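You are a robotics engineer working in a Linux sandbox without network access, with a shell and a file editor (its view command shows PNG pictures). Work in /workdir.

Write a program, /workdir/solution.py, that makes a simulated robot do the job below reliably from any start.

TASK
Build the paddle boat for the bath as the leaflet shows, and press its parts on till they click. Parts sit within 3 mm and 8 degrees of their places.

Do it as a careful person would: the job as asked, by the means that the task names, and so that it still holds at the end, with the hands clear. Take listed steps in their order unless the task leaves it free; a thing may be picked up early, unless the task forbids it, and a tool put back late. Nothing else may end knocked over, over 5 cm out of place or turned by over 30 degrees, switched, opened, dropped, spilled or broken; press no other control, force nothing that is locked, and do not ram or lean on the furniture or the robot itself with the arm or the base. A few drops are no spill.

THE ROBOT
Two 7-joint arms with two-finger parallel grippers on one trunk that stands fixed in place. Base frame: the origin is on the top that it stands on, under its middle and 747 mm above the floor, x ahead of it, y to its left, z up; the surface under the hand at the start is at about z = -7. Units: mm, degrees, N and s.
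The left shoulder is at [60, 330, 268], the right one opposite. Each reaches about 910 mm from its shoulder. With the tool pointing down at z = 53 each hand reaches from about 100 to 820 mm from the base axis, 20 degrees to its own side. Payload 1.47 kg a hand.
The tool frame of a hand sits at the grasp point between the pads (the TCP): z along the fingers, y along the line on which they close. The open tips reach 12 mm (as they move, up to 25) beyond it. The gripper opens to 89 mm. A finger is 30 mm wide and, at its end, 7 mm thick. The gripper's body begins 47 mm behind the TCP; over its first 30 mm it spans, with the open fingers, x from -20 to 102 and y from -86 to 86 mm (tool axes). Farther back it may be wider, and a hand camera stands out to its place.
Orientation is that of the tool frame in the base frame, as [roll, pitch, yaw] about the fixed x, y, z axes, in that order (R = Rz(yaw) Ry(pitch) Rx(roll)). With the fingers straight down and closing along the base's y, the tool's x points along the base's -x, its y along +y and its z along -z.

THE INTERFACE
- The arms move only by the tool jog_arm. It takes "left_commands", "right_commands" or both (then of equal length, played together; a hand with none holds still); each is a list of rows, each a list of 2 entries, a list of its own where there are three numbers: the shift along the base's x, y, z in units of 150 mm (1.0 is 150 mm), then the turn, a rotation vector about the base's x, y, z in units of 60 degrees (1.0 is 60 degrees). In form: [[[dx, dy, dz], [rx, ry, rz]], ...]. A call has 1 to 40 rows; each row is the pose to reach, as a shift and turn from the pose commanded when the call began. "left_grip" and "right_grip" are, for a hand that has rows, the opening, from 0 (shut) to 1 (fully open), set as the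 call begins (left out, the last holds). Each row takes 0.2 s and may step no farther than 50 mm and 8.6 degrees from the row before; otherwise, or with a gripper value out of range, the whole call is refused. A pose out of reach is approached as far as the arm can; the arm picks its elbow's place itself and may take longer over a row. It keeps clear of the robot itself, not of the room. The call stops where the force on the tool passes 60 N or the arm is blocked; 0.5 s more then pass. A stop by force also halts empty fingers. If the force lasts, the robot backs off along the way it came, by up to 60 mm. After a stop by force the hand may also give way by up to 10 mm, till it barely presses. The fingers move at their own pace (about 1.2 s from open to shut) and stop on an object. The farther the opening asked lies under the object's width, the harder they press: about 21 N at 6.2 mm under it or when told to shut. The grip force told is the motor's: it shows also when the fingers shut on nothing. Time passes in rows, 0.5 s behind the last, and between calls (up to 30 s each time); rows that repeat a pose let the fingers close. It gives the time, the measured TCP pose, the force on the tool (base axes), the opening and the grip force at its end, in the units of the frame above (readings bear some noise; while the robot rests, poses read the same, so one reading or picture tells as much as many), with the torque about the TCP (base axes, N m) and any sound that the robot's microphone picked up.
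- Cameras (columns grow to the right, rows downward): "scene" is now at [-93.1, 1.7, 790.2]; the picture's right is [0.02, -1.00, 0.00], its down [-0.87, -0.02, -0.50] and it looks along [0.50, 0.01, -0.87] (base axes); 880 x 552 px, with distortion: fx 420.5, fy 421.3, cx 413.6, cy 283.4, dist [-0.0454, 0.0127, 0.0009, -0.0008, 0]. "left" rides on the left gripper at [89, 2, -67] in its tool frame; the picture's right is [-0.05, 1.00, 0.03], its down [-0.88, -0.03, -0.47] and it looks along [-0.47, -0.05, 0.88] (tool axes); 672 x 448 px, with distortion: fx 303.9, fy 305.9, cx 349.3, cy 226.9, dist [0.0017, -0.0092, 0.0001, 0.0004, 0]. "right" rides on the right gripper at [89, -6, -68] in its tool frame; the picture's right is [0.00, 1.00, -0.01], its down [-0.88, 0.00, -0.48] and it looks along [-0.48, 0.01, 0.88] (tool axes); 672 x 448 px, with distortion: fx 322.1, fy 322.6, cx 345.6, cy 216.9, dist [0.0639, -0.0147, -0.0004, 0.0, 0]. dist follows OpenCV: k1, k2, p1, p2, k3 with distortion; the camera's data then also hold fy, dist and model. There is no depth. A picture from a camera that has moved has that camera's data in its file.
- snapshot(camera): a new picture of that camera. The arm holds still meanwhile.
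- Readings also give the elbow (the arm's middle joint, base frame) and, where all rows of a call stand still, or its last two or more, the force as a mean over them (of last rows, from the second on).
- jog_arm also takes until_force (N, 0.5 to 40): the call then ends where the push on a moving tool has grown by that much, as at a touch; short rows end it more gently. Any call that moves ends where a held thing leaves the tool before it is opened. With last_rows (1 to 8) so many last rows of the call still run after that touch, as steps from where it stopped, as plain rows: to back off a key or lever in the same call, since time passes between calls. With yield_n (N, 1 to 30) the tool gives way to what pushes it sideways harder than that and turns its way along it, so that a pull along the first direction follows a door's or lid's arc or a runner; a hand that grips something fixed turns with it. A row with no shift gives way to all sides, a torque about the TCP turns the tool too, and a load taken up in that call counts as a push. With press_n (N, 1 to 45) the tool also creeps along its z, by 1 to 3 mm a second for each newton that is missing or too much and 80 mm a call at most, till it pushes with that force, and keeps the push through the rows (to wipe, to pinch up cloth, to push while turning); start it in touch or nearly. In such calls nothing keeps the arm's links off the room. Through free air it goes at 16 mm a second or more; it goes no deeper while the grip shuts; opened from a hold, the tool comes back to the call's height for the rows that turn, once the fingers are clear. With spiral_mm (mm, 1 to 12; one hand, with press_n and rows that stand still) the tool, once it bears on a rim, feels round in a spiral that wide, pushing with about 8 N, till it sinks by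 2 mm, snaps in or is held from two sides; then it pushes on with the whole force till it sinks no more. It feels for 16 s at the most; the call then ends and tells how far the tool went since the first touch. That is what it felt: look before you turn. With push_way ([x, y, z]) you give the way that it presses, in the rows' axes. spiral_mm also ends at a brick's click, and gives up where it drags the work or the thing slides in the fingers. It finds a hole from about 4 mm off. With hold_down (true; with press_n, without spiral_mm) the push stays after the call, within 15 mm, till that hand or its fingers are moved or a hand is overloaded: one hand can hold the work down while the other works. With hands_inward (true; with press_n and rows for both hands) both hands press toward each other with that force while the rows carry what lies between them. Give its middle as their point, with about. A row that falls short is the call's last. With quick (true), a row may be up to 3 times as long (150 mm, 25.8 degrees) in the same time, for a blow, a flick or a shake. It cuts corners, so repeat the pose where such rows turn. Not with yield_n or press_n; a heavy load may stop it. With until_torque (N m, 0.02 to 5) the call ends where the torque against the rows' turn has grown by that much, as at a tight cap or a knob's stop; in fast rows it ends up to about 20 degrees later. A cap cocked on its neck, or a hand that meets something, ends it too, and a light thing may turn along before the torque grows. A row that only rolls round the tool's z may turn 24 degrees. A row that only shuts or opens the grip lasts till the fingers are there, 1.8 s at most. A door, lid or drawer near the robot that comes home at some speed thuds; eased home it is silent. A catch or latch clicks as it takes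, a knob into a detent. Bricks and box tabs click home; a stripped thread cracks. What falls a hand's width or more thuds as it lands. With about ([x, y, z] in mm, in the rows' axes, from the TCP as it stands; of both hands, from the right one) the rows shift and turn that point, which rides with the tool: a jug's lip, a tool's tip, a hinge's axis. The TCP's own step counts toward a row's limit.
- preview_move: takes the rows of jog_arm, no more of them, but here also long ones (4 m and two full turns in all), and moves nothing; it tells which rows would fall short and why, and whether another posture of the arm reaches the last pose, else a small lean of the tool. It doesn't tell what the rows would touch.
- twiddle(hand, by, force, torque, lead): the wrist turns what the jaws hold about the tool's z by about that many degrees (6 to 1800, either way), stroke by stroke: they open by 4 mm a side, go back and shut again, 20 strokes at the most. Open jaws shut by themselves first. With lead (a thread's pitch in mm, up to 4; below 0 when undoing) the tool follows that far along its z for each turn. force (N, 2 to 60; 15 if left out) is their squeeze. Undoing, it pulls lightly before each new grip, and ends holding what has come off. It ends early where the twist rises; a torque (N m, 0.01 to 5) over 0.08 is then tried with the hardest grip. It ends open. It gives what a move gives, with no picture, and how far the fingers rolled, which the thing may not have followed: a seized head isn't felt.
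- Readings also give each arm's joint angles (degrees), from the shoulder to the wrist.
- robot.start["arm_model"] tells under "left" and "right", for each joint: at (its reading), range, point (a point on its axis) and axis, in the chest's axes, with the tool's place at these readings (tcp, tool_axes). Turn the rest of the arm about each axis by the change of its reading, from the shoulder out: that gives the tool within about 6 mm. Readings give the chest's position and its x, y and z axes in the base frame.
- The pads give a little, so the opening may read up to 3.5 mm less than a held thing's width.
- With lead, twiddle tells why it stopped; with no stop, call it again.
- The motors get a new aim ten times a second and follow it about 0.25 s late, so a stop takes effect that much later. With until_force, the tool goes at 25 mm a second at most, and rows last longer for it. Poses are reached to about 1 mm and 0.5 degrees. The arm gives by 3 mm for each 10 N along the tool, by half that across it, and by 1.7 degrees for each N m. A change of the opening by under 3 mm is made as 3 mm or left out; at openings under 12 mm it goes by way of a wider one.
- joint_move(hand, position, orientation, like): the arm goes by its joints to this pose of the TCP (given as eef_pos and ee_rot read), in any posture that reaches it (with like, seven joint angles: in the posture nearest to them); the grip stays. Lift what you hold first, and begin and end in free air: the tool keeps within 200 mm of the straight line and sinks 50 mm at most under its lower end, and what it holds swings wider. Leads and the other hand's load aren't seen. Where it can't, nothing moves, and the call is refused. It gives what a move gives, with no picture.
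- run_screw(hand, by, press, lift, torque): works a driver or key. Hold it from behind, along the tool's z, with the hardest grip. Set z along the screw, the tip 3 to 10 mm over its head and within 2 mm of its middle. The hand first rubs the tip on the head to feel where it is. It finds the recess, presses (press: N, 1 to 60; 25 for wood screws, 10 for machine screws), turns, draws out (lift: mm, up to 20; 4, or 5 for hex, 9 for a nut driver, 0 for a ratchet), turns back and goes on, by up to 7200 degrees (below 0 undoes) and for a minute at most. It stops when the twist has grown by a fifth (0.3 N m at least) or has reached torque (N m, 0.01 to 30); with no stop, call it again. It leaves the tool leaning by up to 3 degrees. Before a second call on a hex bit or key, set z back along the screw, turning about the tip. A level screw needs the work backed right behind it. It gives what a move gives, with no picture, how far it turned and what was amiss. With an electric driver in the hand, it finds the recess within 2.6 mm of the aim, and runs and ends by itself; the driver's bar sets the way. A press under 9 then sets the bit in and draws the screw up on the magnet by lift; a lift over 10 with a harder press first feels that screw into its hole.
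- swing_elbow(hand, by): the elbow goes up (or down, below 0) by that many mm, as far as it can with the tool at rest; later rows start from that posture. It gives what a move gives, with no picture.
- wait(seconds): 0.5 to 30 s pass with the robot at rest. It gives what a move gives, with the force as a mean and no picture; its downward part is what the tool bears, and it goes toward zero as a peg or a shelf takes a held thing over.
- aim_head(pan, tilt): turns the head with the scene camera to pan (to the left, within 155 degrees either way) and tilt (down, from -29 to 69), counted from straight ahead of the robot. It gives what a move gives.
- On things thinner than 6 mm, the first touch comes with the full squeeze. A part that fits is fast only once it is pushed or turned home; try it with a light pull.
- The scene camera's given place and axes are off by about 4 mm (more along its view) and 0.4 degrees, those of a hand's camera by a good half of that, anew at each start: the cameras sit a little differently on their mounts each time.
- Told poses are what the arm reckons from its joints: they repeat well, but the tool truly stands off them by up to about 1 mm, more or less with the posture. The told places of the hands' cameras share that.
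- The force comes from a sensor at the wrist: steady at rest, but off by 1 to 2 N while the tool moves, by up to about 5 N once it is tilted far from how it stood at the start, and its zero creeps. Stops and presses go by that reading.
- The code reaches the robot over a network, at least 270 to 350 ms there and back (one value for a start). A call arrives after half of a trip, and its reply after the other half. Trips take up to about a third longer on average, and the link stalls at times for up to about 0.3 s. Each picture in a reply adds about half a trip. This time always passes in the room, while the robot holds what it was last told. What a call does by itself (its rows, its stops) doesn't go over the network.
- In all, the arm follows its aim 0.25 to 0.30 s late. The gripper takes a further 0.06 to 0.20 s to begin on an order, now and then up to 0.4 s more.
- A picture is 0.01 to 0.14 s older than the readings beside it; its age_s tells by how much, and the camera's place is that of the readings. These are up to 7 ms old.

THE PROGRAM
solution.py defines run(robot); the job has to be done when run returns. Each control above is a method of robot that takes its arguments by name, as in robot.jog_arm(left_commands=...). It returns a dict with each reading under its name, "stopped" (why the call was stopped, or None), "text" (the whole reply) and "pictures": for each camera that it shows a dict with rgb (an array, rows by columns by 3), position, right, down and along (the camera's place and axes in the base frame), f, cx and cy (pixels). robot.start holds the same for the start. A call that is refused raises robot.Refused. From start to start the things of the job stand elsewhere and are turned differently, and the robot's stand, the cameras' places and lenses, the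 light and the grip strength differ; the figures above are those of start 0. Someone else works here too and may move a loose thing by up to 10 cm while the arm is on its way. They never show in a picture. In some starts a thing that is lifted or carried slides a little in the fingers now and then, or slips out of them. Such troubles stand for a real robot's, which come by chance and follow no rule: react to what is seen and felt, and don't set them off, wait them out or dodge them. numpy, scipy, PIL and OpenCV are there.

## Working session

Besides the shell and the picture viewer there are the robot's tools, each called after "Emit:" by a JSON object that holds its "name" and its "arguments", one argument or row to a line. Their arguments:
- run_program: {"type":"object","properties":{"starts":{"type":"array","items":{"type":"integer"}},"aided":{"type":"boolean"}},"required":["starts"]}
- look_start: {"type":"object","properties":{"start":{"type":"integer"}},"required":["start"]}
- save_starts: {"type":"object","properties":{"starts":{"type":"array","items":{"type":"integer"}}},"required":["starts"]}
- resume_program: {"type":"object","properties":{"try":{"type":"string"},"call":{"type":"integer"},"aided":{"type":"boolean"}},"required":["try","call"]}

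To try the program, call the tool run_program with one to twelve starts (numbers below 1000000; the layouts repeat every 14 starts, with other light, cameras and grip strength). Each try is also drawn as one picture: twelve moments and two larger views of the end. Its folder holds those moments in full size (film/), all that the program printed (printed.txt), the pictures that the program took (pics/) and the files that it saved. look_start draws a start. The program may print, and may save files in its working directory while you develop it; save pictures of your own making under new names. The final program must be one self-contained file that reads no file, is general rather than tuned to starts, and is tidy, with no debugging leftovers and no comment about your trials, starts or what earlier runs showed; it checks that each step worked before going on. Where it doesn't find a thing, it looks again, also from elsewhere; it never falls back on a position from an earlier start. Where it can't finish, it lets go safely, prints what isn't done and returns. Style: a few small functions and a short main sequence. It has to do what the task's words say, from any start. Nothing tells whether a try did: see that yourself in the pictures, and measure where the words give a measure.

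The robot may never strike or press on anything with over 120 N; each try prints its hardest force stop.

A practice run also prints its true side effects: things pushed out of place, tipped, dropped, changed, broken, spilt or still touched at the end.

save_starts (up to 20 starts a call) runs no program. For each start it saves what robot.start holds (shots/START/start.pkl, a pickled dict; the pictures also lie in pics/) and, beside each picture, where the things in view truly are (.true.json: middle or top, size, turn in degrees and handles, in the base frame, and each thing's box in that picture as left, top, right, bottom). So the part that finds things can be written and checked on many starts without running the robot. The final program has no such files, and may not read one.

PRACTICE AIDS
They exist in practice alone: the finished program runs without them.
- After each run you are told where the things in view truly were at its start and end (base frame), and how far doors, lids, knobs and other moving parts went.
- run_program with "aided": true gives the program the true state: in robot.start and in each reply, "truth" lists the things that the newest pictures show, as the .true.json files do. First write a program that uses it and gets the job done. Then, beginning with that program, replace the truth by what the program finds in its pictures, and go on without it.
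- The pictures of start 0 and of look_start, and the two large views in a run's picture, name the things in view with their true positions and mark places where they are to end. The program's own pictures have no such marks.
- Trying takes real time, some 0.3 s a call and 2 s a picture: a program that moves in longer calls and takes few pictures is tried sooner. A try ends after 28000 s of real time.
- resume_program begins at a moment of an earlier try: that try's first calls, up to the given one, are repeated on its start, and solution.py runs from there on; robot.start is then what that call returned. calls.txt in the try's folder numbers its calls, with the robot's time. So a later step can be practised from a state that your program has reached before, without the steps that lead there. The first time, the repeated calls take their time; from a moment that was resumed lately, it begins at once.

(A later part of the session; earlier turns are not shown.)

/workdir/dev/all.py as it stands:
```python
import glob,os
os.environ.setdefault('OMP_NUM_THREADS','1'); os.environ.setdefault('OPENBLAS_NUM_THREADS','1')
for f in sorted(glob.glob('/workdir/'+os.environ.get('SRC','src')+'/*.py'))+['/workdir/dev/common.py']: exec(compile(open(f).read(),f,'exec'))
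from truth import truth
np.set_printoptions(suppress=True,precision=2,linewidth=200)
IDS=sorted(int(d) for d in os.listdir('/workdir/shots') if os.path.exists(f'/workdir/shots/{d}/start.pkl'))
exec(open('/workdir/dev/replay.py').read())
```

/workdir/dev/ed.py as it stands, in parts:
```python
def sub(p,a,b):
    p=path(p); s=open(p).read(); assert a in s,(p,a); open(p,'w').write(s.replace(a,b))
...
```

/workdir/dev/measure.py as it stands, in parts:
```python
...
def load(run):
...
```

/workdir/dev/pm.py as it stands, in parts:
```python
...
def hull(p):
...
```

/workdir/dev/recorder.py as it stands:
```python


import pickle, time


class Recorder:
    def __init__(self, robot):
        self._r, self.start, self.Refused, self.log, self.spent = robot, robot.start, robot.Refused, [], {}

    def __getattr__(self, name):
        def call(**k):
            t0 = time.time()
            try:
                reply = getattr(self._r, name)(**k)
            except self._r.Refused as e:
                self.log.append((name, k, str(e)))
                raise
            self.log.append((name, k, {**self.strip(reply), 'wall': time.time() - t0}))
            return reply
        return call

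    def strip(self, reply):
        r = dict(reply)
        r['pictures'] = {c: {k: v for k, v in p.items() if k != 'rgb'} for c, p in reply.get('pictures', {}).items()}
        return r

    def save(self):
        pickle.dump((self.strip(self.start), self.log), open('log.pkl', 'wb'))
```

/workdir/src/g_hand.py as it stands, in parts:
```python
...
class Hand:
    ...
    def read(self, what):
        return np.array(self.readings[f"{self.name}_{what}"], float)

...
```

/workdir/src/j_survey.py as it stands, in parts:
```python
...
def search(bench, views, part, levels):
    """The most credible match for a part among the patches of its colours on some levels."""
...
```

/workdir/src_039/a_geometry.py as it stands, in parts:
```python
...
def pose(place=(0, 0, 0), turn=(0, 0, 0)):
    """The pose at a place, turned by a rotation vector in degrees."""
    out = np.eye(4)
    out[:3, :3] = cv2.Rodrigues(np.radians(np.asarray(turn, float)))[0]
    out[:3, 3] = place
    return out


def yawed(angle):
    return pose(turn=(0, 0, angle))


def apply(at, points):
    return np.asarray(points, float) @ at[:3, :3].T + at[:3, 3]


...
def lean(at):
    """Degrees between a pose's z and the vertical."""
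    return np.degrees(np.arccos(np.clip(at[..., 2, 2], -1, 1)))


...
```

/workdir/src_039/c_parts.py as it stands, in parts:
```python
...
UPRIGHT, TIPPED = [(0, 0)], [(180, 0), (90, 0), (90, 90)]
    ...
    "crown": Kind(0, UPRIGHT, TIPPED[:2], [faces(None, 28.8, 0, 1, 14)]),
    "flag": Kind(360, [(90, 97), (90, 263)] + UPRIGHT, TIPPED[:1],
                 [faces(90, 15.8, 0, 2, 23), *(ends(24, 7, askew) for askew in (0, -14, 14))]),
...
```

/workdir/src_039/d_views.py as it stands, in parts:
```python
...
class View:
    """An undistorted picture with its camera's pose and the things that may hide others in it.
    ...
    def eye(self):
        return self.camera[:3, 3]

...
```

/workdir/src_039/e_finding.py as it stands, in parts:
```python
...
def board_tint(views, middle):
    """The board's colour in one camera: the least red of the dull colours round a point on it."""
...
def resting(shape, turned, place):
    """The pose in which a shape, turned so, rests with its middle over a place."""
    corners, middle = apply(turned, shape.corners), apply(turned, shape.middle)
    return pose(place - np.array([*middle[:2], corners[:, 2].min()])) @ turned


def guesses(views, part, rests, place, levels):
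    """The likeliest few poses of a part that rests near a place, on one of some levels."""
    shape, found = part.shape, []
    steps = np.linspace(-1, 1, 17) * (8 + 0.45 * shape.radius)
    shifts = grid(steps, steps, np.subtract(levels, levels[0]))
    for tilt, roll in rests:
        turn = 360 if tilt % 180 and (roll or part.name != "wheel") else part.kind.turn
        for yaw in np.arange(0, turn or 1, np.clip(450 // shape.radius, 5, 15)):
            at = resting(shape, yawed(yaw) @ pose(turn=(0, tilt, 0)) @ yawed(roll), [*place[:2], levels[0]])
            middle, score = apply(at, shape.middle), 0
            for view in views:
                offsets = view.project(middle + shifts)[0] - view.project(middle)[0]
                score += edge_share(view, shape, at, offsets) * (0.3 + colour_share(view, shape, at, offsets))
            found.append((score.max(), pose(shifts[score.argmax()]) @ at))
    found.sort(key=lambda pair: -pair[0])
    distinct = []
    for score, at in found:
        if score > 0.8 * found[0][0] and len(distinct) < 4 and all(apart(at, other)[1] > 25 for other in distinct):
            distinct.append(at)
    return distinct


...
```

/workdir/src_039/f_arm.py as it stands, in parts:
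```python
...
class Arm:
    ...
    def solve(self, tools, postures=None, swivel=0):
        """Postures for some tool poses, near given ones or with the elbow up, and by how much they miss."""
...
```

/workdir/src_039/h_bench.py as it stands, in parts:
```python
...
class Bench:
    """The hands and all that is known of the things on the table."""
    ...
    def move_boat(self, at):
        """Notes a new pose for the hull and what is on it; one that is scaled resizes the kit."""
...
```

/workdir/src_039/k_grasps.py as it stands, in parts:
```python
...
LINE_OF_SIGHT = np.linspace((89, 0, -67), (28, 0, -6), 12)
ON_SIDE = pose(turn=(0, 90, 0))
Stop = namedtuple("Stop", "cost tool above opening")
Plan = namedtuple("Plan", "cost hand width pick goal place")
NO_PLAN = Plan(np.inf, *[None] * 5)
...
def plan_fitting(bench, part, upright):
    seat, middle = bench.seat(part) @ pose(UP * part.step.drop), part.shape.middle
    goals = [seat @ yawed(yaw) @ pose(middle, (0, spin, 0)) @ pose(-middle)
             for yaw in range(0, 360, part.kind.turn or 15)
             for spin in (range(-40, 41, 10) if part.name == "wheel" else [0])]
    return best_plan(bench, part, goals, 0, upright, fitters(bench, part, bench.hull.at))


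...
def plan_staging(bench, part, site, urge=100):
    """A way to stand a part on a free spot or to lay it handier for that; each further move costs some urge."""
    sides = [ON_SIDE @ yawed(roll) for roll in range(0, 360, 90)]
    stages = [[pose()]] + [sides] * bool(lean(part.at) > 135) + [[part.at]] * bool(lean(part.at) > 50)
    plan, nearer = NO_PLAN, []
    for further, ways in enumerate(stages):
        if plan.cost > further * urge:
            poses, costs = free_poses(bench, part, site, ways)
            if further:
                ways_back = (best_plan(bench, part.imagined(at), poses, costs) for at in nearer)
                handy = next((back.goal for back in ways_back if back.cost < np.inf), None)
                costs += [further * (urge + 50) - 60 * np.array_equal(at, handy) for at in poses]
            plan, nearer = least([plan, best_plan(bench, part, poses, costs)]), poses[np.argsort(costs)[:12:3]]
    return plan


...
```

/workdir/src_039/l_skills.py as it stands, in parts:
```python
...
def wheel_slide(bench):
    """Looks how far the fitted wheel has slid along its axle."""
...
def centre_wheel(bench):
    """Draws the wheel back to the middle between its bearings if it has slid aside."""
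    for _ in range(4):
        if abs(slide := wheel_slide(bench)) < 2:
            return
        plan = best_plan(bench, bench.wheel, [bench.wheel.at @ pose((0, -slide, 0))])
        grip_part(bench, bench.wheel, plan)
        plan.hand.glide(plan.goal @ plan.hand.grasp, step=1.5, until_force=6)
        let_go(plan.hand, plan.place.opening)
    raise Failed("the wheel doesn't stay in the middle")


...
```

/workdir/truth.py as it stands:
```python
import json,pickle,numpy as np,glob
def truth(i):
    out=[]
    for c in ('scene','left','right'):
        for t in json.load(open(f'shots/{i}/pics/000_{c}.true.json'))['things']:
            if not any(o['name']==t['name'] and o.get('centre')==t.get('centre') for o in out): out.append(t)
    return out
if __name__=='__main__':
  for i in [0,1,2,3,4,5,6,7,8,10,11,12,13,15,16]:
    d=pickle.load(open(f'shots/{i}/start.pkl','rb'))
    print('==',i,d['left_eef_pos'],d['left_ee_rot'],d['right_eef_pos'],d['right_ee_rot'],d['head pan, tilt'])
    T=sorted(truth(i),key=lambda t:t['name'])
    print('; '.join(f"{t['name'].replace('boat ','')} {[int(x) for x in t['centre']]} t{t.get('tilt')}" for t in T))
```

View /tmp/mont.png

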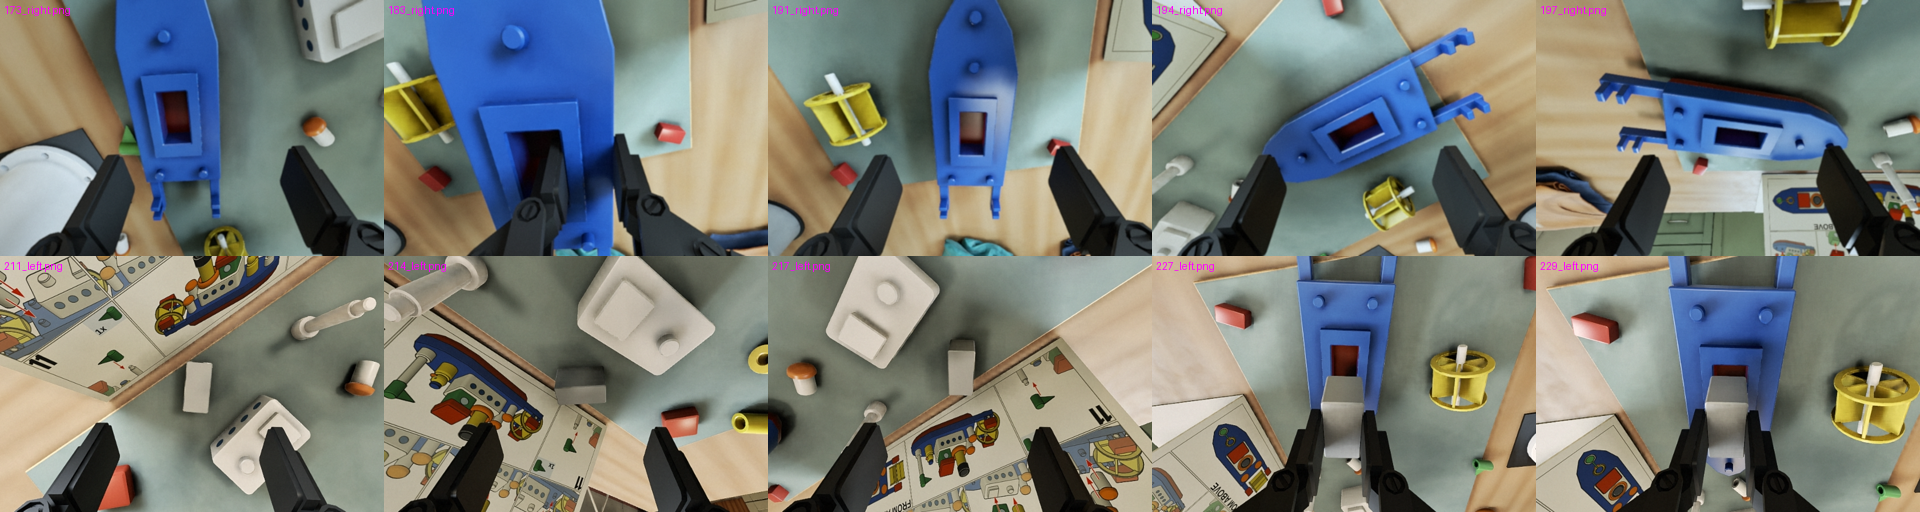

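```bash
cd /workdir && cat dev/ed.py; cat build.sh; cat dev/t105.py; cat dev/trace.py | head -80; grep -h -i "wheel_slide\|slide" runs/038_start*/trace.txt | head -60
```

```text
def sub(p,a,b):
    p=path(p); s=open(p).read(); assert a in s,(p,a); open(p,'w').write(s.replace(a,b))
def cut(p,a,b,new):
    p=path(p); s=open(p).read(); i=s.index(a); j=s.index(b,i+1) if b else len(s); open(p,'w').write(s[:i]+new+s[j:])
def path(p):
    import glob
    return glob.glob(f'/workdir/src/{p}_*.py')[0] if len(p)==1 else p
#!/bin/sh
# build.sh [dev tail files...]
cd /workdir; cat src/*.py "$@" > solution.py; python3 -m py_compile solution.py; rm -rf __pycache__; wc -l solution.py
exec(open('dev/all.py').read())
import re
for run in sys.argv[1:]:
    if not os.path.exists(f'{run}/film.png') or not os.path.exists(f'{run}/log.pkl'): continue
    start,log=pickle.load(open(f'{run}/log.pkl','rb'))
    T=all_truth([types.SimpleNamespace(truth=r.get('truth',[])) for n,a,r in log if n=='snapshot'][-2:])
    get=lambda n:[t for t in T if NAMES.get(t['name'])==n]
    if len(get('clip'))<2 or not get('wheel') or not get('hull'): continue
    h=get('hull')[0]; mid=np.mean([t['centre'] for t in get('clip')],0)
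    e=(get('wheel')[0]['centre']-mid)@yawed(h['yaw'])[:3,:3]
    print(run,e[1].round(1),re.findall(r'WHEEL (\S+)',open(f'{run}/trace.txt').read()), len(re.findall('snap',open(f'{run}/trace.txt').read())))


import sys, traceback
np.set_printoptions(suppress=True, precision=1, linewidth=200)
TRACE = open('trace.txt', 'w'); REC = []
NAMES={'boat hull':'hull','ballast block':'ballast','paddle wheel':'wheel','life ring':'ring','boat cabin':'cabin','axle clip':'clip','deck vent':'vent','wheelhouse':'wheelhouse','smokestack':'stack','wheelhouse roof':'roof','smokestack crown':'crown','duck captain':'duck','boat mast':'mast','boat flag':'flag'}
def note(*a):
    print(len(REC[0].log), *a, file=TRACE, flush=True)
def after(name, tell):
    f = globals()[name]
    def g(*a, **k):
        r = f(*a, **k); tell(r, *a, **k); return r
    globals()[name] = g
def before(name, tell):
    f = globals()[name]
    def g(*a, **k):
        tell(*a, **k); return f(*a, **k)
    globals()[name] = g
def off(name, shape, at):
    T = next((r.get('truth', []) for n, a, r in REC[0].log[::-1] if n == 'snapshot'), [])
    c = apply(at, shape.middle * [name != 'duck', 1, 1]); ts = [t for t in T if NAMES.get(t['name']) == name and 'centre' in t]
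    if not ts: return ''
    t = min(ts, key=lambda t: norm(c - t['centre'])); return f"err {c - t['centre']} lean {lean(at):.0f}/{t.get('tilt')}"
def told_refine(r, views, shape, at, *a, **k):
    who = sys._getframe(2).f_code.co_name
    if who in ('grip_part', 'fit_boat', 'settle', 'check_seated'):
        name = next((p.name for p in BENCH[0].parts if p.shape is shape), 'hull'); shape = BENCH[0].hull.shape if name == 'hull' else shape
        d, t = between(at, r.at @ np.diag([1 / norm(r.at[:3, 0])] * 3 + [1]))
        if who != 'settle' or r.share < 0.55 or norm(d) > 1.5: note('  ', who, name, f'{r.share:.2f}', d, t, off(name, shape, r.at))
after('refine', told_refine)
def told_fit(r, views, shape, at, *a, **k):
    who = sys._getframe(3).f_code.co_name
    if 0:
        name = next((p.name for p in BENCH[0].parts if p.shape is shape), '?'); m = pose(shape.middle); d, t = between(at @ m, r[0] @ m); T = views[0].tool[:3, :3]
        note('  ', who, name, f'{r[1]:.2f}', d @ T, t @ T, off(name, shape, at))
after('fit', told_fit)
_fh = follow_held
def follow_held(b, h, v):
    global fit
    at, S, f = v.tool @ inverse(h.grasp), [], fit
    def fit(*a, **k):
        r = f(*a, **k); S.append(round(r[1] * 100)); return r
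    try: _fh(b, h, v)
    finally:
        fit = f; now = v.tool @ inverse(h.grasp); d, t = between(at, now)
        note('  ', 'follow_held', h.held.name, f'{max(S) / 100:.2f}', d @ v.tool[:3, :3], t @ v.tool[:3, :3], off(h.held.name, h.held.shape, now))
def told_take(b, p, plan):
    if plan.hand: note('TAKE', p.name, plan.hand.name, f'cost {plan.cost:.0f} ({plan.pick.cost:.0f},{plan.place.cost:.0f}) lean {lean(-plan.pick.tool):.0f}/{lean(-plan.place.tool):.0f} w {plan.width:.1f}', p.middle, f'L{lean(p.at):.0f} ->', plan.goal[:3, 3], f'L{lean(plan.goal):.0f}', 't', plan.hand.readings['t'])
before('grip_part', told_take)
before('check_grip', lambda h, w: abs(h.width - w) > 1.5 and note('   width', h.width))
def told_aim(r, b, h, n):
    f = sys._getframe(2)
    if f.f_code.co_name == 'slide_on': note('   aim', f.f_locals['over'](0)[:3, 3], r)
    if f.f_code.co_name == 'astray': note('   astray', (f.f_locals['over'](0) - h.tool)[:3, 3], r)
after('take_aim', told_aim)
_fb = fit_boat
def fit_boat(b, *a, **k):
    global fit
    at, S, f = b.hull.at, [], fit
    def fit(*a, **k):
        r = f(*a, **k); S.append(round(r[1] * 100)); return r
    try: return _fb(b, *a, **k)
    finally:
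        fit = f; note('   fit_boat', f'{max(S) / 100:.2f}', S, *between(at, b.hull.at), off('hull', b.hull.shape, b.hull.at))
after('wheel_slide', lambda r, b: note('   WHEEL', round(r, 1), off('wheel', b.wheel.shape, b.wheel.at)))
after('search', lambda r, b, v, p, l: (r.share < SURE or len(l) > 1) and note('   search', p.name, len(v), f'{r.share:.2f}', r.at is not None and off(p.name, p.shape, r.at)))
before('hand_over', lambda b, p: note('   HANDOVER'))
_jog = Hand.jog
def jog(s, shift=(0, 0, 0), turn=(0, 0, 0), **k):
    r = _jog(s, shift, turn, **k); who = [f.name for f in traceback.extract_stack()[-4:]]
    heard = REC[0].log[-1][2].get('heard')
    if 'press_n' in k: note('SPIRAL' if 'spiral_mm' in k else '     PUSH', s.tool[:3, 3], s.force, REC[0].log[-1][2]['t'] - REC[0].log[-2][2]['t'], heard or '', repr(REC[0].log[-1][2]['text'].split('t: ')[0][:400]))
    elif r or heard or 'press' in who or ('slide_on' in who and 'until_force' in k): note('     jog', s.name[0], np.array(shift), np.array(turn), '->', s.tool[:3, 3], 'F', s.force, s.width, heard or '', (r or '')[:40])
    return r
Hand.jog = jog
BENCH = []; FAILS = []; LIMIT = [99]
_init = Bench.__init__
def init(s, robot):
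    _init(s, robot); BENCH[:] = [s]
Bench.__init__ = init
1030 FAILED the boat has moved ['wheel_slide', 'fit_boat', 'fit_boat']
900 FAILED the flag doesn't slide on ['mount', 'fit_on', 'slide_on']
519 FAILED the vent doesn't slide on ['mount', 'fit_on', 'slide_on']
```

```bash
cd /workdir && cat dev/tail_all.py; timeout 500 python3 dev/t105.py runs/038_start* runs/037_start66 runs/037_start126 runs/03[3-6]_start*
```

```text
run = traced(run, 12)
runs/038_start71 1.6 ['0.4', '-4.3', '-0.7', '-1.3', '1.5'] 12
runs/038_start72 -1.2 ['-0.3', '-0.7', '-0.9'] 13
runs/038_start73 0.5 ['-0.1', '-1.4', '3.2', '-0.1'] 12
runs/038_start74 0.0 ['-0.1', '-0.4', '-0.1'] 12
runs/038_start75 -0.5 ['0.1', '-0.2', '-0.1'] 12
runs/038_start76 -0.5 ['-0.7', '-0.6', '-2.5', '-0.3'] 12
runs/038_start77 -1.0 ['0.8', '0.5', '0.5', '-0.6'] 12
runs/038_start78 -1.4 ['-0.3', '-0.2', '-2.1'] 12
runs/038_start80 -0.6 ['0.5', '0.4', '-1.1'] 12
runs/038_start81 -0.4 ['-0.8', '-0.1', '-0.4'] 12
runs/038_start82 0.5 ['0.2', '0.4', '0.5'] 12
runs/038_start97 -1.5 ['-0.3', '-0.3', '-1.6'] 12
runs/037_start66 0.1 ['0.8', '0.8', '-1.2'] 12
runs/037_start126 -0.7 ['-0.2', '-0.1', '-0.6'] 13
runs/033_start58 -0.8 ['0.3', '-0.1'] 9
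runs/033_start61 -0.1 ['-0.1', '-0.1', '0.0'] 13
runs/033_start63 -0.5 ['-0.3', '-0.3'] 4
runs/033_start64 -1.4 ['-0.6', '-0.6', '-1.3'] 13
runs/033_start67 -0.2 ['-0.5', '-1.2', '-0.1'] 12
runs/033_start68 -2.5 ['-0.9', '-1.6'] 5
runs/033_start83 -1.0 ['-0.8', '-0.3', '-0.5'] 13
runs/035_start68 -3.0 [] 1
runs/036_start63 -0.5 [] 1
```

```bash
cd /workdir && grep -n "ON_SIDE\|turn=(0, tilt, 0)" src/*.py && python3 - <<'E'
exec(open('dev/ed.py').read())
sub('c','''[(90, 97), (90, 263)] + UPRIGHT, TIPPED[:1],''','''[(90, 97), (90, 263)] + UPRIGHT, TIPPED[:2],''')
sub('a','''def apply(at, points):''','''def tipped(tilt, roll):
    return pose(turn=(0, tilt, 0)) @ yawed(roll)


def apply(at, points):''')
sub('e','''yawed(yaw) @ pose(turn=(0, tilt, 0)) @ yawed(roll)''','''yawed(yaw) @ tipped(tilt, roll)''')
sub('k','''ON_SIDE = pose(turn=(0, 90, 0))
''','')
sub('k','''    sides = [ON_SIDE @ yawed(roll) for roll in range(0, 360, 90)]
''','''    sides = [tipped(tilt, roll + turn) for tilt, roll in part.kind.rests + part.kind.rare if 45 < tilt < 135
             for turn in range(0, 360, part.kind.turn or 90)]
''')
sub('l','''wheel_slide(bench)) < 2:''','''wheel_slide(bench)) < 1.5:''')
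E
sed -n 80,140p dev/trace.py; cat dev/all.py | head -40
```

```text
src/e_finding.py:123:            at = resting(shape, yawed(yaw) @ pose(turn=(0, tilt, 0)) @ yawed(roll), [*place[:2], levels[0]])
src/k_grasps.py:7:ON_SIDE = pose(turn=(0, 90, 0))
src/k_grasps.py:140:    sides = [ON_SIDE @ yawed(roll) for roll in range(0, 360, 90)]
Bench.__init__ = init
def fail_init(s, text):
    note('FAILED', text, [f.name for f in traceback.extract_stack()[-5:-1] if f.name != 'g']); Exception.__init__(s, text)
    if 'no place' not in text: FAILS.append(text); print(len(REC[0].log), text[:80])
Failed.__init__ = fail_init
STATES = {}
def checkpoint(b, tag):
    note('CHECKPOINT', tag)
    STATES[len(REC[0].log)] = copy.deepcopy((b.scale, b.board, b.leaflet, [(p.at, p.mounted) for p in b.parts], [(h.told_mount, h.mount, h.tint) for h in b.hands]))
    pickle.dump(STATES, open('states.pkl', 'wb')); REC[0].save()
    if len(FAILS) >= LIMIT[0]: raise Enough()
class Enough(BaseException): pass
before('mount', lambda b, p: checkpoint(b, p.name))
before('press_home', lambda b, p: note('   HOME'))
after('feel_level', lambda r, b: note('   level', off('hull', b.hull.shape, b.hull.at)))
before('place_hull', lambda b: checkpoint(b, 'hull'))

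def restore(robot, run, call):
    start, log = pickle.load(open(f'/workdir/runs/{run}/log.pkl', 'rb')); first = dict(start)
    for c, p in start['pictures'].items(): p['rgb'] = np.zeros((448, 672, 3), np.uint8)
    robot.start = first; b = Bench(robot)
    for n, a, r in log[:call]:
        if n != 'snapshot' and not isinstance(r, str): b.hands[0].readings.update(r)
    robot.log[:] = log[:call]; pickle.dump((run, call), open('resumed.pkl', 'wb'))
    s, b.board, b.leaflet, parts, hands = pickle.load(open(f'/workdir/runs/{run}/states.pkl', 'rb'))[call]
    b.move_boat(parts[0][0] @ np.diag([s] * 3 + [1]))
    for p, (a, m) in zip(b.parts, parts): p.at, p.mounted = a, m
    for h, v in zip(b.hands, hands): h.told_mount, h.mount, h.tint = v
    return b
def traced(body, limit=99):
    def go(robot):
        robot = Recorder(robot); REC[:] = [robot]; LIMIT[0] = limit; t0 = time.time()
        try:
            body(robot)
        except Enough:
            print('enough')
        finally:
            robot.save(); print('wall', round(time.time() - t0), 'cpu', round(time.process_time()), 'MB', __import__('resource').getrusage(0).ru_maxrss // 1024)
    return go
import glob,os
os.environ.setdefault('OMP_NUM_THREADS','1'); os.environ.setdefault('OPENBLAS_NUM_THREADS','1')
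for f in sorted(glob.glob('/workdir/'+os.environ.get('SRC','src')+'/*.py'))+['/workdir/dev/common.py']: exec(compile(open(f).read(),f,'exec'))
from truth import truth
np.set_printoptions(suppress=True,precision=2,linewidth=200)
IDS=sorted(int(d) for d in os.listdir('/workdir/shots') if os.path.exists(f'/workdir/shots/{d}/start.pkl'))
exec(open('/workdir/dev/replay.py').read())
```

```bash
cd /workdir && cat dev/replay.py | head -50; cat > dev/t106.py <<'E'
exec(open('dev/all.py').read())
import json
from PIL import Image
run='runs/038_start75'
start,log=pickle.load(open(f'{run}/log.pkl','rb'))
for c,p in start['pictures'].items(): p['rgb']=np.zeros((448,672,3),np.uint8)
b=Bench(types.SimpleNamespace(start=start))
S=pickle.load(open(f'{run}/states.pkl','rb')); call=max(S)
s,b.board,b.leaflet,parts,hands=S[call]
b.move_boat(parts[0][0]@np.diag([s]*3+[1]))
for p,(a,m) in zip(b.parts,parts): p.at,p.mounted=a,m
print(b.hull.at[:3,3],b.scale,b.board[2,3])
def view(n):
    j=json.load(open(f'runs/040_start117/pics/{n}_left.json')); j['rgb']=np.array(Image.open(f'runs/040_start117/pics/{n}_left.png').convert('RGB'))
    v=View(j); v.hand=b.hands[0]; return v
flag=b.parts[-1]
for names in ([942,944],[946,948],[1036,1038,1040,1043,1045]):
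    vs=[view(n) for n in names]
    b.hands[0].tint=board_tint(vs,np.array([400,420,4.]))
    A=sum(np.eye(3)-np.outer(v.camera[:3,2],v.camera[:3,2]) for v in vs); B=sum((np.eye(3)-np.outer(v.camera[:3,2],v.camera[:3,2]))@v.eye for v in vs)
    flag.at=None; flag.tumbled=False
    m=search(b,vs,flag,[18.])
    print(names,'aimed at',np.linalg.solve(A,B),'match',round(m.share,2),apply(m.at,flag.shape.middle),m.at[2,:3])
flag.at=m.at
p=plan_staging(b,flag,b.hull.at,85); print(p.cost,p.hand.name,p.width,lean(-p.pick.tool),lean(-p.place.tool),p.goal[2])
flag.at=resting(flag.shape,yawed(40)@tipped(180,0),[400,420,b.board[2,3]])
p=plan_staging(b,flag,b.hull.at,85); print(p.cost,p.hand.name,p.width,lean(-p.pick.tool),lean(-p.place.tool),p.goal[2])
E
python3 dev/t106.py
```

```text
def load_log(run):
    d=f'/workdir/runs/{run}'; start,log=pickle.load(open(d+'/log.pkl','rb'))
    for c,p in start['pictures'].items(): p['rgb']=cv2.imread(f'{d}/pics/000_{c}.png')[...,::-1]
    files=sorted([f for f in glob.glob(d+'/pics/*.png') if not os.path.basename(f).startswith('000')],key=lambda f:int(os.path.basename(f).split('_')[0]))
    snaps=[l for l in log if l[0]=='snapshot']
    assert len(files)==len(snaps),(len(files),len(snaps))
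    for f,l in zip(files,snaps): l[2]['file']=f
    return start,log
def with_rgb(reply):
    return {**reply,'pictures':{c:{**p,'rgb':cv2.imread(reply['file'])[...,::-1]} for c,p in reply['pictures'].items()}}
def load_views(run,which=None):
    """bench with calibrated hands and the views of a run"""
    start,log=load_log(run); R=types.SimpleNamespace(start=start); b=Bench(R); V=[]; n=0
    for k,(name,a,reply) in enumerate(log):
        if isinstance(reply,str): continue
        if name=='snapshot':
            if which is None or n in which:
                R.snapshot=lambda camera:with_rgb(reply); v=b.hands[HANDS.index(a['camera'])].picture(); v.truth=reply.get('truth',[]); v.call=k+1; v.n=n; V.append(v)
            n+=1
        else: b.hands[0].readings.update(reply)
    return b,V
def all_truth(V):
    out=[]
    for v in V[::-1]:
        for t in v.truth:
            if 'centre' in t and not any(o['name']==t['name'] and norm(np.subtract(o['centre'],t['centre']))<20 for o in out): out.append(t)
    return out
class End(BaseException): pass
class Replay:
    class Refused(Exception): pass
    def __init__(s,run,stop=None): s.start,s.log=load_log(run); s.k=0; s.stop=stop or len(s.log)
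    def __getattr__(s,name):
        def call(**k):
            if s.k>=s.stop: raise End()
            n,a,reply=s.log[s.k]; s.k+=1
            if n!=name or set(a)!=set(k): print('DIVERGED at',s.k,n,a,name,k); raise End()
            if isinstance(reply,str): raise s.Refused(reply)
            return with_rgb(reply) if n=='snapshot' else reply
        return call
def restore(b,run,call=None):
    S=pickle.load(open(f'/workdir/runs/{run}/states.pkl','rb')); k=max([c for c in S if call is None or c<=call] or [min(S)])
    s,b.board,b.leaflet,parts,hands=S[k]; b.move_boat(parts[0][0]@np.diag([s/b.scale]*3+[1]))
    for p,(a,m) in zip(b.parts,parts): p.at,p.mounted=a,m
    for h,v in zip(b.hands,hands): h.told_mount,h.mount,h.tint=v
def view_at(run,call,cache={}):
    if run not in cache: cache[run]=load_log(run)
    start,log=cache[run]; R=types.SimpleNamespace(start=start); b=Bench(R); restore(b,run,call)
    for n,a,r in log[:call]:
        if n!='snapshot' and not isinstance(r,str): b.hands[0].readings.update(r)
    n,a,r=log[call-1]; R.snapshot=lambda camera:with_rgb(r); v=b.hands[HANDS.index(a['camera'])].picture(); v.truth=r.get('truth',[]); return b,v
[379.39 113.14   5.74] 1.0236414046837978 5.73898604089964
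[942, 944] aimed at [447.03 474.51  25.4 ] match 0.69 [446.52 422.67  25.18] [-1.   -0.01  0.02]
[946, 948] aimed at [445.43 474.24  20.69] match 0.53 [443.65 423.59  22.87] [-1.   -0.08 -0.03]
[1036, 1038, 1040, 1043, 1045] aimed at [436.16 421.81   8.62] match 0.57 [445.76 425.14  22.02] [-1.    0.06  0.  ]
88.93676586132212 left 24.567393712411146 3.395930304095052 3.395930304095052 [-1.    0.06  0.   13.81]
178.50769547305578 left 16.173534194004006 29.99999999999998 60.00000000000001 [-1.    0.    0.   13.83]
```

```bash
cd /workdir && cat > dev/t107.py <<'E'
exec(open('dev/t106.py').read().split('def view')[0])
import time
part=b.parts[-1]
def chain(at):
    part.at=at; out=[]
    for moves in range(7):
        if abs(part.at[2,1])>0.8: return out+['handover']
        aslant=moves>1
        plan=plan_fitting(b,part,25 if aslant else 6) if aslant or lean(part.at)<50 else NO_PLAN
        if plan.cost>30:
            st=plan_staging(b,part,b.hull.at,85+150*moves)
            if plan.cost>=st.cost+25+50*moves:
                if st.cost==np.inf: return out+['NONE']
                out.append(f'{st.hand.name[0]} c{st.cost:.0f} w{st.width:.0f} {lean(-st.pick.tool):.0f}/{lean(-st.place.tool):.0f} L{lean(st.goal):.0f}'); part.at=st.goal; continue
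        return out+[f'FIT {plan.hand.name[0]} c{plan.cost:.0f} w{plan.width:.0f} {lean(-plan.pick.tool):.0f}/{lean(-plan.place.tool):.0f}']
    return out+['TOO MANY']
for tilt in (90,180):
    for yaw in range(0,360,60):
        t=time.time(); print(tilt,yaw,chain(resting(part.shape,yawed(yaw+27)@tipped(tilt,0),[445,423,b.board[2,3]])),round(time.time()-t),flush=True)
E
timeout 560 python3 dev/t107.py
```

```text
[379.39 113.14   5.74] 1.0236414046837978 5.73898604089964
90 0 ['l c86 w25 0/0 L90', 'l c45 w16 60/30 L0', 'FIT l c9 w16 0/0'] 9
90 60 ['l c46 w16 60/30 L0', 'FIT l c9 w16 0/0'] 3
90 120 ['l c52 w16 50/40 L0', 'FIT l c9 w16 0/0'] 3
90 180 ['l c55 w16 50/40 L0', 'FIT l c9 w16 0/0'] 4
90 240 ['l c57 w16 50/40 L0', 'FIT l c9 w16 0/0'] 3
90 300 ['l c145 w25 0/0 L90', 'l c53 w16 50/40 L0', 'FIT l c9 w16 0/0'] 13
180 0 ['l c181 w16 20/70 L90', 'l c48 w16 60/30 L0', 'FIT l c9 w16 0/0'] 15
180 60 ['l c178 w16 20/70 L90', 'l c48 w16 60/30 L0', 'FIT l c9 w16 0/0'] 16
180 120 ['l c181 w16 30/60 L90', 'l c48 w16 60/30 L0', 'FIT l c9 w16 0/0'] 16
180 180 ['l c144 w16 20/70 L90', 'l c45 w16 60/30 L0', 'FIT l c9 w16 0/0'] 6
180 240 ['l c124 w16 30/60 L90', 'l c46 w16 60/30 L0', 'FIT l c9 w16 0/0'] 10
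180 300 ['l c181 w16 20/70 L90', 'l c48 w16 60/30 L0', 'FIT l c9 w16 0/0'] 15
```

```bash
cd /workdir && for s in 108 122; do echo == $s; awk '{c=($4=="jog_arm")?"j":($4=="snapshot")?"S":($4=="joint_move")?".":"?"; if((NR-1)%100==0) printf "\n%4d ",NR; printf "%s",c} END{print ""}' runs/040_start$s/calls.txt; done; head -3 runs/040_start108/calls.txt
```

```text
== 108

   1 jj.....S.S.S.S.S..S.S.S.S.S..S.S.S.S.S.S.S.S...S.S.S.S.S.S...S.S.S.S.Sjjjjjj..Sjjjjjj.S.S...Sjjjjjj.
 101 .Sjjjjjj....Sjjjjjj.Sjjjjjj..S.S.Sj.jjjjjj.S.S.Sjjjjjj..SjSjjjjjjS.S.S.Sjjjjjj..SjSjjjjjjSjjjjSjjSjj
 201 jjjjSjjSjjjjjjjjSj.jjjjjjjjjj.S.S.Sjjjjjj..SjSjjjjjjS.S..S.S..S....Sjjjjjj..Sj.jjjjjjSjjSjjjjjjjjjSj
 301 jj..S.S.S.S..Sjjjjjj..Sj.jjjjjjSjjSjjjjjjjjjSj.jjjjjjjjjjjjjj.jjjjjjjjjjjjjjjj..S.S.S.S.S.S..S.S.S.S
 401 jjjjjj.Sj.jjjjjjSjjSjjjjjjjjjSj.jjjjjjjjjjjjj.jjjjjjjjjjjjjjjj..S.S.S.S.S.S..S.S.S.Sjjjjjj.Sj.jjjjjj
 501 SjjSjjjjjjjjjSj.jjjjjjjjjjjj..S.S.Sjjjjjj..Sjjjjjj.S..S.Sjjjjjj.SjSjjSjjjjjjjjS.S.S..Sjjjjjj..Sjjjjj
 601 j.S.S.Sjjjjjj.SjSjjSjjjjjjjS...S.S..Sjjjjjj...Sjjjjjj.S.S.Sjjjjjj.SjSjjjSjjjjjjjjjSj.jjjjjjjjjj..S..
 701 S.Sjjjjjj..SjSjjjSjjjjjjjjjSj.jjjjjjjjj..S.S..Sjjjjjj.SjSjjjjjjS.S..S.Sjjjjjj.SjSjjjjSjjjjjjjjjS..S.
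 801 .S.Sjjjjjj.SjSjjSjjjjjjjjS.S.S..S..S..S....Sjjjjjj.SjSjjSjjjjjjjS..S.S.Sjjjjjj.Sjjjjjj.S.S....Sjjjjj
 901 j.SjSjjSjjjjjjjjSj.jjjjjjjjj.S.S....Sjjjjjj..S..jjjjjj...jjjjjj.S.S.Sjjjjjj.SjSjjSjjjjjjjjjSj.jjjjjj
1001 jjj..S.S..
== 122

   1 jj.....S.S.S.S.S..S.S.S.S.S.S.S.S.S.S.S.S.S...S.S.S.S.S.S.S...S..S.S.Sjjjjjj..Sjjjjjj.S.S....Sjjjjjj
 101 ..Sjjjjjj....Sjjjjjj.Sjjjjjj.S.S.Sj.jjjjjj.S.S.Sjjjjjj..SjSjjjjjjS..S.S..Sjjjjjj..SjSjjjjjjSjjjjjjSj
 201 jjjjjSjjjjSjjjjjjjjS.S.S.Sjjjjjj..SjSjjjjjjS.S.S.S.S....Sjjjjjj..Sj.jjjjjjSjjSjjjjjjjjjSj.jjjjjjjjjj
 301 jjjj.jjjjjjjjjjjjjjjj..S...S..S.S.S.S.S.S..S....Sjjjjjj.Sj.jjjjjjSjjSjjjjjjjjjSj.jjjjjjjjjjjjjj.jjjj
 401 jjjjjjjjjjjj..S.S.S..S.S...S...S.S.S.Sjjjjjj.Sj.jjjjjjSjjSjjjjjjjjjSj..jjjjjjjjjjjjjj..S.S.S.S.Sjjjj
 501 jj..Sj.jjjjjjSjjjSjjjjjjjjjSj.jjjjjjjjjjjjj.jjjjjjjjjjjjjjjj..S...S..S.S.S.S.S..S.S....Sjjjjjj.Sj.jj
 601 jjjjSjjSjjjjjjjjjSj.jjjjjjjjjjjjjj.jjjjjjjjjjjjjjjj..S...S..S.S.S.S.S..S.S....Sjjjjjj.Sj.jjjjjjSjjjS
 701 jjjjjjjjjSj.jjjjjjjjjjjjjj.jjjjjjjjjjjjjjjj..S.S.S.S.S.S..S.S.S.Sjjjjjj.Sj.jjjjjjSjjSjjjjjjjjjSj.jjj
 801 jjjjjjjjjjj.jjjjjjjjjjjjjjjj..S.S.S.S.S.S..S.S.S.Sjjjjjj.Sj.jjjjjjSjjSjjjjjjjjjSj.jjjjjjjjjjjj..S.S.
 901 Sjjjjjj.Sjjjjjj.S.S.Sjjjjjj.SjSjjSjjjjjjjjjSj.jjjjjjjjjj.S.S.Sjjjjjj.Sjjjjjj.S.S..Sjjjjjj..Sjjjjjj..
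1001 S.S.Sjjjjjj.SjSjjjSjjjjjjjjjSj.jjjjjjjjjjj...S..S..Sjjjjjj..Sjjjjjj..S.S....Sjjjjjj.SjSjjjjSjjjjjjjj
1101 jSj.jjjjjjjjjjjj...S.S.Sjjjjjj..SjSjjSjjjjjjjjS.S.S.Sjjjjjj.SjSjjjjjjS.S..S.Sjjjjjj.SjSjjSjjjjjjjjS.
1201 .S.S.Sjjjjjj.SjSjjSjjjjjjjjSj.jjjjjjjj.S.S..S.S..S.Sjjjjjj..SjSjjjjjjjjjjS..S.S....Sjjjjjj.Sjjjjjj.S
1301 .S....Sjjjjjj.SjSjjjSjjjjjjjjS.S.S...Sjjjjjj..S..jjjjjj...jjjjjj.S..S.Sjjjjjj.SjSjjjjSjjjjjjjjSj.jjj
1401 jjjjjjjj..S.S..
1 1.4 s jog_arm
2 2.8 s jog_arm
3 5.4 s joint_move
```

View /workdir/runs/040_start122/film.png

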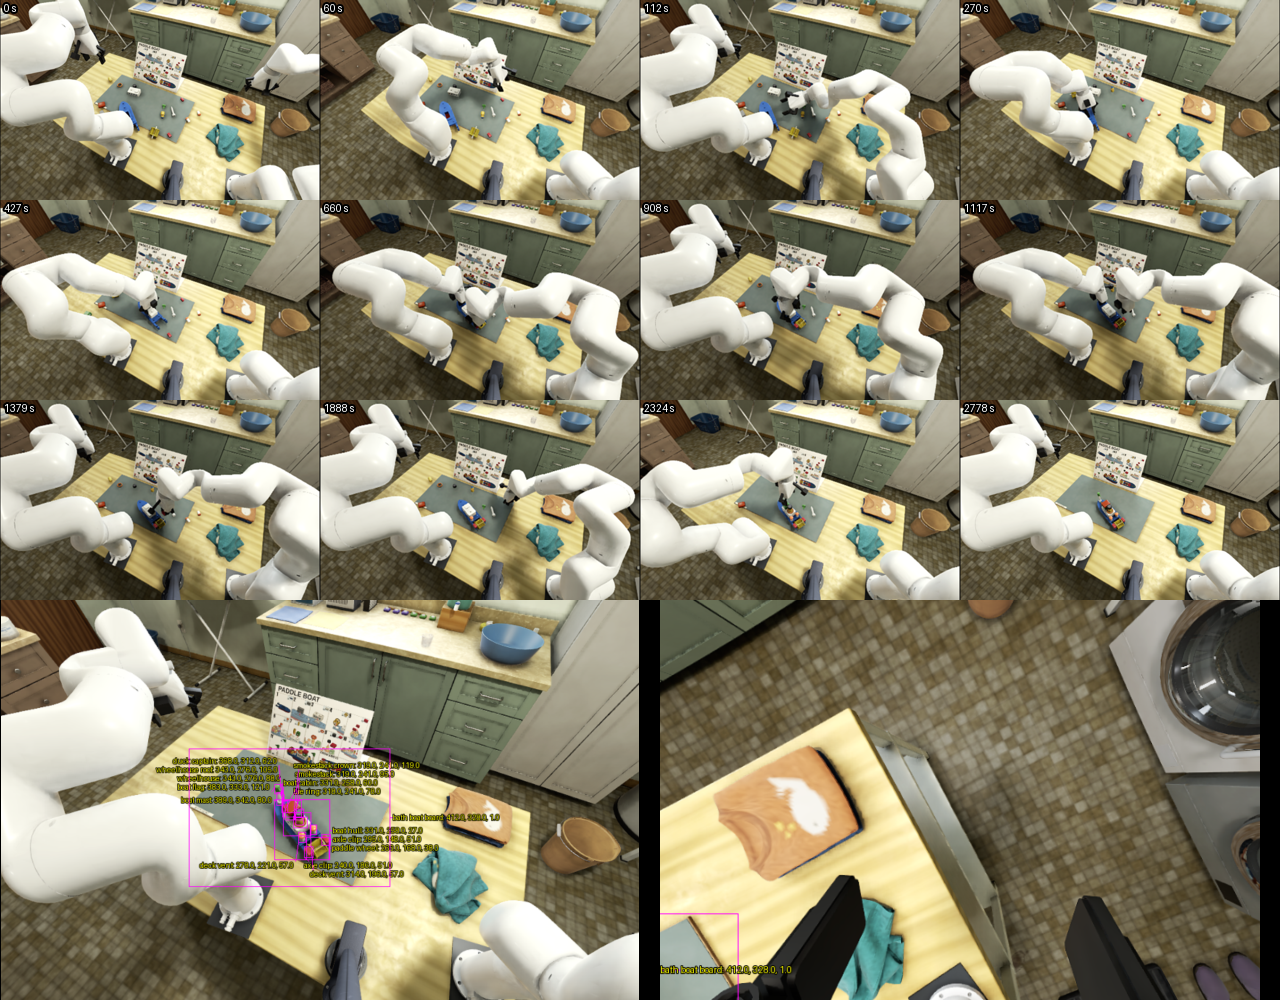

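```bash
cd /workdir && echo "run = traced(run, 30)" > dev/tail_all.py && ./build.sh dev/recorder.py dev/trace.py dev/tail_all.py && for r in runs/039_start* runs/040_start*; do echo -n "$r: "; awk '{c=($4=="jog_arm")?"j":($4=="snapshot")?"S":($4=="joint_move")?".":"?"; printf "%s",c} END{print ""}' $r/calls.txt | grep -oE "Sj\.+j{8,}\.+j{8,}" | wc -l; done
```

```text
2159 solution.py
runs/039_start100: 0
runs/039_start101: 0
runs/039_start102: 0
runs/039_start103: 0
runs/039_start104: 0
runs/039_start105: 0
runs/039_start109: 0
runs/039_start111: 0
runs/039_start99: 0
runs/040_start106: 0
runs/040_start108: 2
runs/040_start110: 0
runs/040_start113: 0
runs/040_start117: 0
runs/040_start120: 0
runs/040_start122: 6
runs/040_start124: 0
```

Emit:
{"name": "run_program", "arguments": {
  "starts": [117,108,122],
  "aided": true
}}

```text
start 117: the program ran to its end; ended at 2199 s after 1021 calls; force stops 0; side effects: none; picture: runs/041_start117/film.png
truly, at the start (base frame, mm): boat hull middle [263.0, 388.0, 28.0], turned 75.0 degrees; ballast block middle [505.0, 452.0, 21.0], turned -43.0 degrees; paddle wheel middle [253.0, 157.0, 33.0], turned -1.0 degrees; life ring middle [158.0, 560.0, 4.0], turned -171.0 degrees; boat cabin middle [419.0, 440.0, 25.0], turned -82.0 degrees; axle clip middle [366.0, 30.0, 12.0], turned 38.0 degrees; axle clip middle [183.0, 70.0, 12.0], turned 101.0 degrees; deck vent middle [90.0, 192.0, 9.0], turned 169.0 degrees; deck vent middle [403.0, 312.0, 15.0], turned -60.0 degrees; wheelhouse middle [233.0, 771.0, 14.0], turned -64.0 degrees; smokestack middle [407.0, 662.0, 17.0], turned -50.0 degrees; wheelhouse roof middle [476.0, 602.0, 12.0], turned 150.0 degrees; smokestack crown middle [268.0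, 572.0, 12.0], turned 55.0 degrees; duck captain middle [434.0, 135.0, 17.0], turned 33.0 degrees; boat mast middle [331.0, 170.0, 13.0], turned 44.0 degrees; boat flag middle [196.0, 367.0, 13.0], turned -110.0 degrees
truly, at the end (base frame, mm): boat hull middle [379.0, 110.0, 28.0], turned 70.0 degrees; paddle wheel middle [341.0, 1.0, 40.0], turned 71.0 degrees; life ring middle [372.0, 89.0, 81.0], turned 89.0 degrees; boat cabin middle [379.0, 110.0, 62.0], turned 71.0 degrees; axle clip middle [308.0, 13.0, 54.0], turned -110.0 degrees; axle clip middle [373.0, -10.0, 54.0], turned 72.0 degrees; deck vent middle [379.0, 43.0, 59.0], turned 122.0 degrees; deck vent middle [337.0, 58.0, 59.0], turned 30.0 degrees; wheelhouse middle [387.0, 131.0, 91.0], turned 71.0 degrees; smokestack middle [372.0, 89.0, 99.0], turned -6.0 degrees; wheelhouse roof middle [387.0, 131.0, 109.0], turned 71.0 degrees; smokestack crown middle [372.0, 89.0, 124.0], turned 24.0 degrees; duck captain middle [402.0, 174.0, 65.0], turned 71.0 degrees; boat mast middle [414.0, 210.0, 83.0], turned 68.0 degrees; boat flag middle [174.0, 361.0, 4.0], turned -101.0 degrees; bath boat board middle [358.0, 350.0, 1.0], turned -94.0 degrees
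714 it found no way there; nothing moved
818 the fingers don't hold the part
848 the fingers don't hold the part
875 no way to take the flag
897 no way to take the flag
919 no way to take the flag
946 something is in the way
975 no way to take the flag
997 no way to take the flag
1019 no way to take the flag
1019 no way to take the flag
Stopped: no way to take the flag. Not fitted: flag
wall 2436 cpu 397 MB 422

start 108: the program ran to its end; ended at 2162 s after 1192 calls; force stops 2, the hardest at 61 N; side effects: none; picture: runs/041_start108/film.png
truly, at the start (base frame, mm): boat hull middle [262.0, 379.0, 27.0], turned 43.0 degrees; ballast block middle [232.0, 552.0, 13.0], turned -124.0 degrees; paddle wheel middle [210.0, 176.0, 28.0], turned 87.0 degrees; life ring middle [506.0, 573.0, 10.0], turned 81.0 degrees; boat cabin middle [471.0, 429.0, 24.0], turned -89.0 degrees; axle clip middle [514.0, 73.0, 12.0], turned -131.0 degrees; axle clip middle [227.0, 86.0, 12.0], turned -128.0 degrees; deck vent middle [364.0, 1.0, 12.0], turned -70.0 degrees; deck vent middle [424.0, -27.0, 8.0], turned -102.0 degrees; wheelhouse middle [199.0, 653.0, 13.0], turned 2.0 degrees; smokestack middle [537.0, 677.0, 9.0], turned 48.0 degrees; wheelhouse roof middle [298.0, 606.0, 11.0], turned -143.0 degrees; smokestack crown middle [531.0, 456.0, 12.0], turned -16.0 degrees; duck captain middle [347.0, 168.0, 16.0], turned -166.0 degrees; boat mast middle [397.0, 112.0, 12.0], turned 28.0 degrees; boat flag middle [414.0, 181.0, 12.0], turned 6.0 degrees
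truly, at the end (base frame, mm): boat hull middle [336.0, 241.0, 27.0], turned 55.0 degrees; paddle wheel middle [273.0, 150.0, 38.0], turned 55.0 degrees; life ring middle [325.0, 224.0, 78.0], turned -4.0 degrees; boat cabin middle [336.0, 241.0, 60.0], turned 55.0 degrees; axle clip middle [300.0, 131.0, 51.0], turned 55.0 degrees; axle clip middle [245.0, 168.0, 51.0], turned 55.0 degrees; deck vent middle [284.0, 203.0, 57.0], turned 37.0 degrees; deck vent middle [319.0, 179.0, 57.0], turned 32.0 degrees; wheelhouse middle [348.0, 259.0, 88.0], turned -124.0 degrees; smokestack middle [324.0, 224.0, 95.0], turned 5.0 degrees; wheelhouse roof middle [348.0, 259.0, 105.0], turned 56.0 degrees; smokestack crown middle [324.0, 224.0, 119.0], turned -39.0 degrees; duck captain middle [373.0, 295.0, 62.0], turned 55.0 degrees; boat mast middle [394.0, 325.0, 80.0], turned 128.0 degrees; boat flag middle [387.0, 316.0, 121.0], turned 55.0 degrees; bath boat board middle [411.0, 327.0, 1.0], turned -99.0 degrees
309 the clip doesn't click
455 the clip doesn't click
539 the clip doesn't click
623 the clip doesn't click
wall 2563 cpu 322 MB 427

start 122: the program ran to its end; ended at 1817 s after 901 calls; force stops 0; side effects: none; picture: runs/041_start122/film.png
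truly, at the start (base frame, mm): boat hull middle [262.0, 379.0, 27.0], turned 43.0 degrees; ballast block middle [232.0, 552.0, 13.0], turned -124.0 degrees; paddle wheel middle [210.0, 176.0, 28.0], turned 87.0 degrees; life ring middle [506.0, 573.0, 10.0], turned 81.0 degrees; boat cabin middle [471.0, 429.0, 24.0], turned -89.0 degrees; axle clip middle [514.0, 73.0, 12.0], turned -131.0 degrees; axle clip middle [227.0, 86.0, 12.0], turned -128.0 degrees; deck vent middle [365.0, 1.0, 12.0], turned -60.0 degrees; deck vent middle [437.0, -61.0, 8.0], turned 117.0 degrees; wheelhouse middle [199.0, 653.0, 13.0], turned 2.0 degrees; smokestack middle [537.0, 677.0, 9.0], turned 48.0 degrees; wheelhouse roof middle [298.0, 606.0, 11.0], turned -143.0 degrees; smokestack crown middle [531.0, 456.0, 12.0], turned -16.0 degrees; duck captain middle [347.0, 168.0, 16.0], turned -166.0 degrees; boat mast middle [397.0, 112.0, 12.0], turned 28.0 degrees; boat flag middle [414.0, 181.0, 12.0], turned 6.0 degrees
truly, at the end (base frame, mm): boat hull middle [326.0, 241.0, 27.0], turned 59.0 degrees; paddle wheel middle [269.0, 146.0, 38.0], turned 59.0 degrees; life ring middle [315.0, 223.0, 78.0], turned 107.0 degrees; boat cabin middle [326.0, 241.0, 60.0], turned 59.0 degrees; axle clip middle [297.0, 129.0, 51.0], turned 58.0 degrees; axle clip middle [240.0, 163.0, 51.0], turned 59.0 degrees; deck vent middle [276.0, 201.0, 57.0], turned 57.0 degrees; deck vent middle [313.0, 178.0, 57.0], turned -168.0 degrees; wheelhouse middle [337.0, 260.0, 88.0], turned 59.0 degrees; smokestack middle [315.0, 223.0, 95.0], turned -143.0 degrees; wheelhouse roof middle [337.0, 260.0, 105.0], turned -121.0 degrees; smokestack crown middle [315.0, 223.0, 119.0], turned -107.0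 degrees; duck captain middle [360.0, 297.0, 62.0], turned 59.0 degrees; boat mast middle [379.0, 329.0, 80.0], turned 63.0 degrees; boat flag middle [373.0, 319.0, 121.0], turned 60.0 degrees; bath boat board middle [411.0, 327.0, 1.0], turned -99.0 degrees
533 the fingers don't hold the part
wall 2029 cpu 305 MB 419
```

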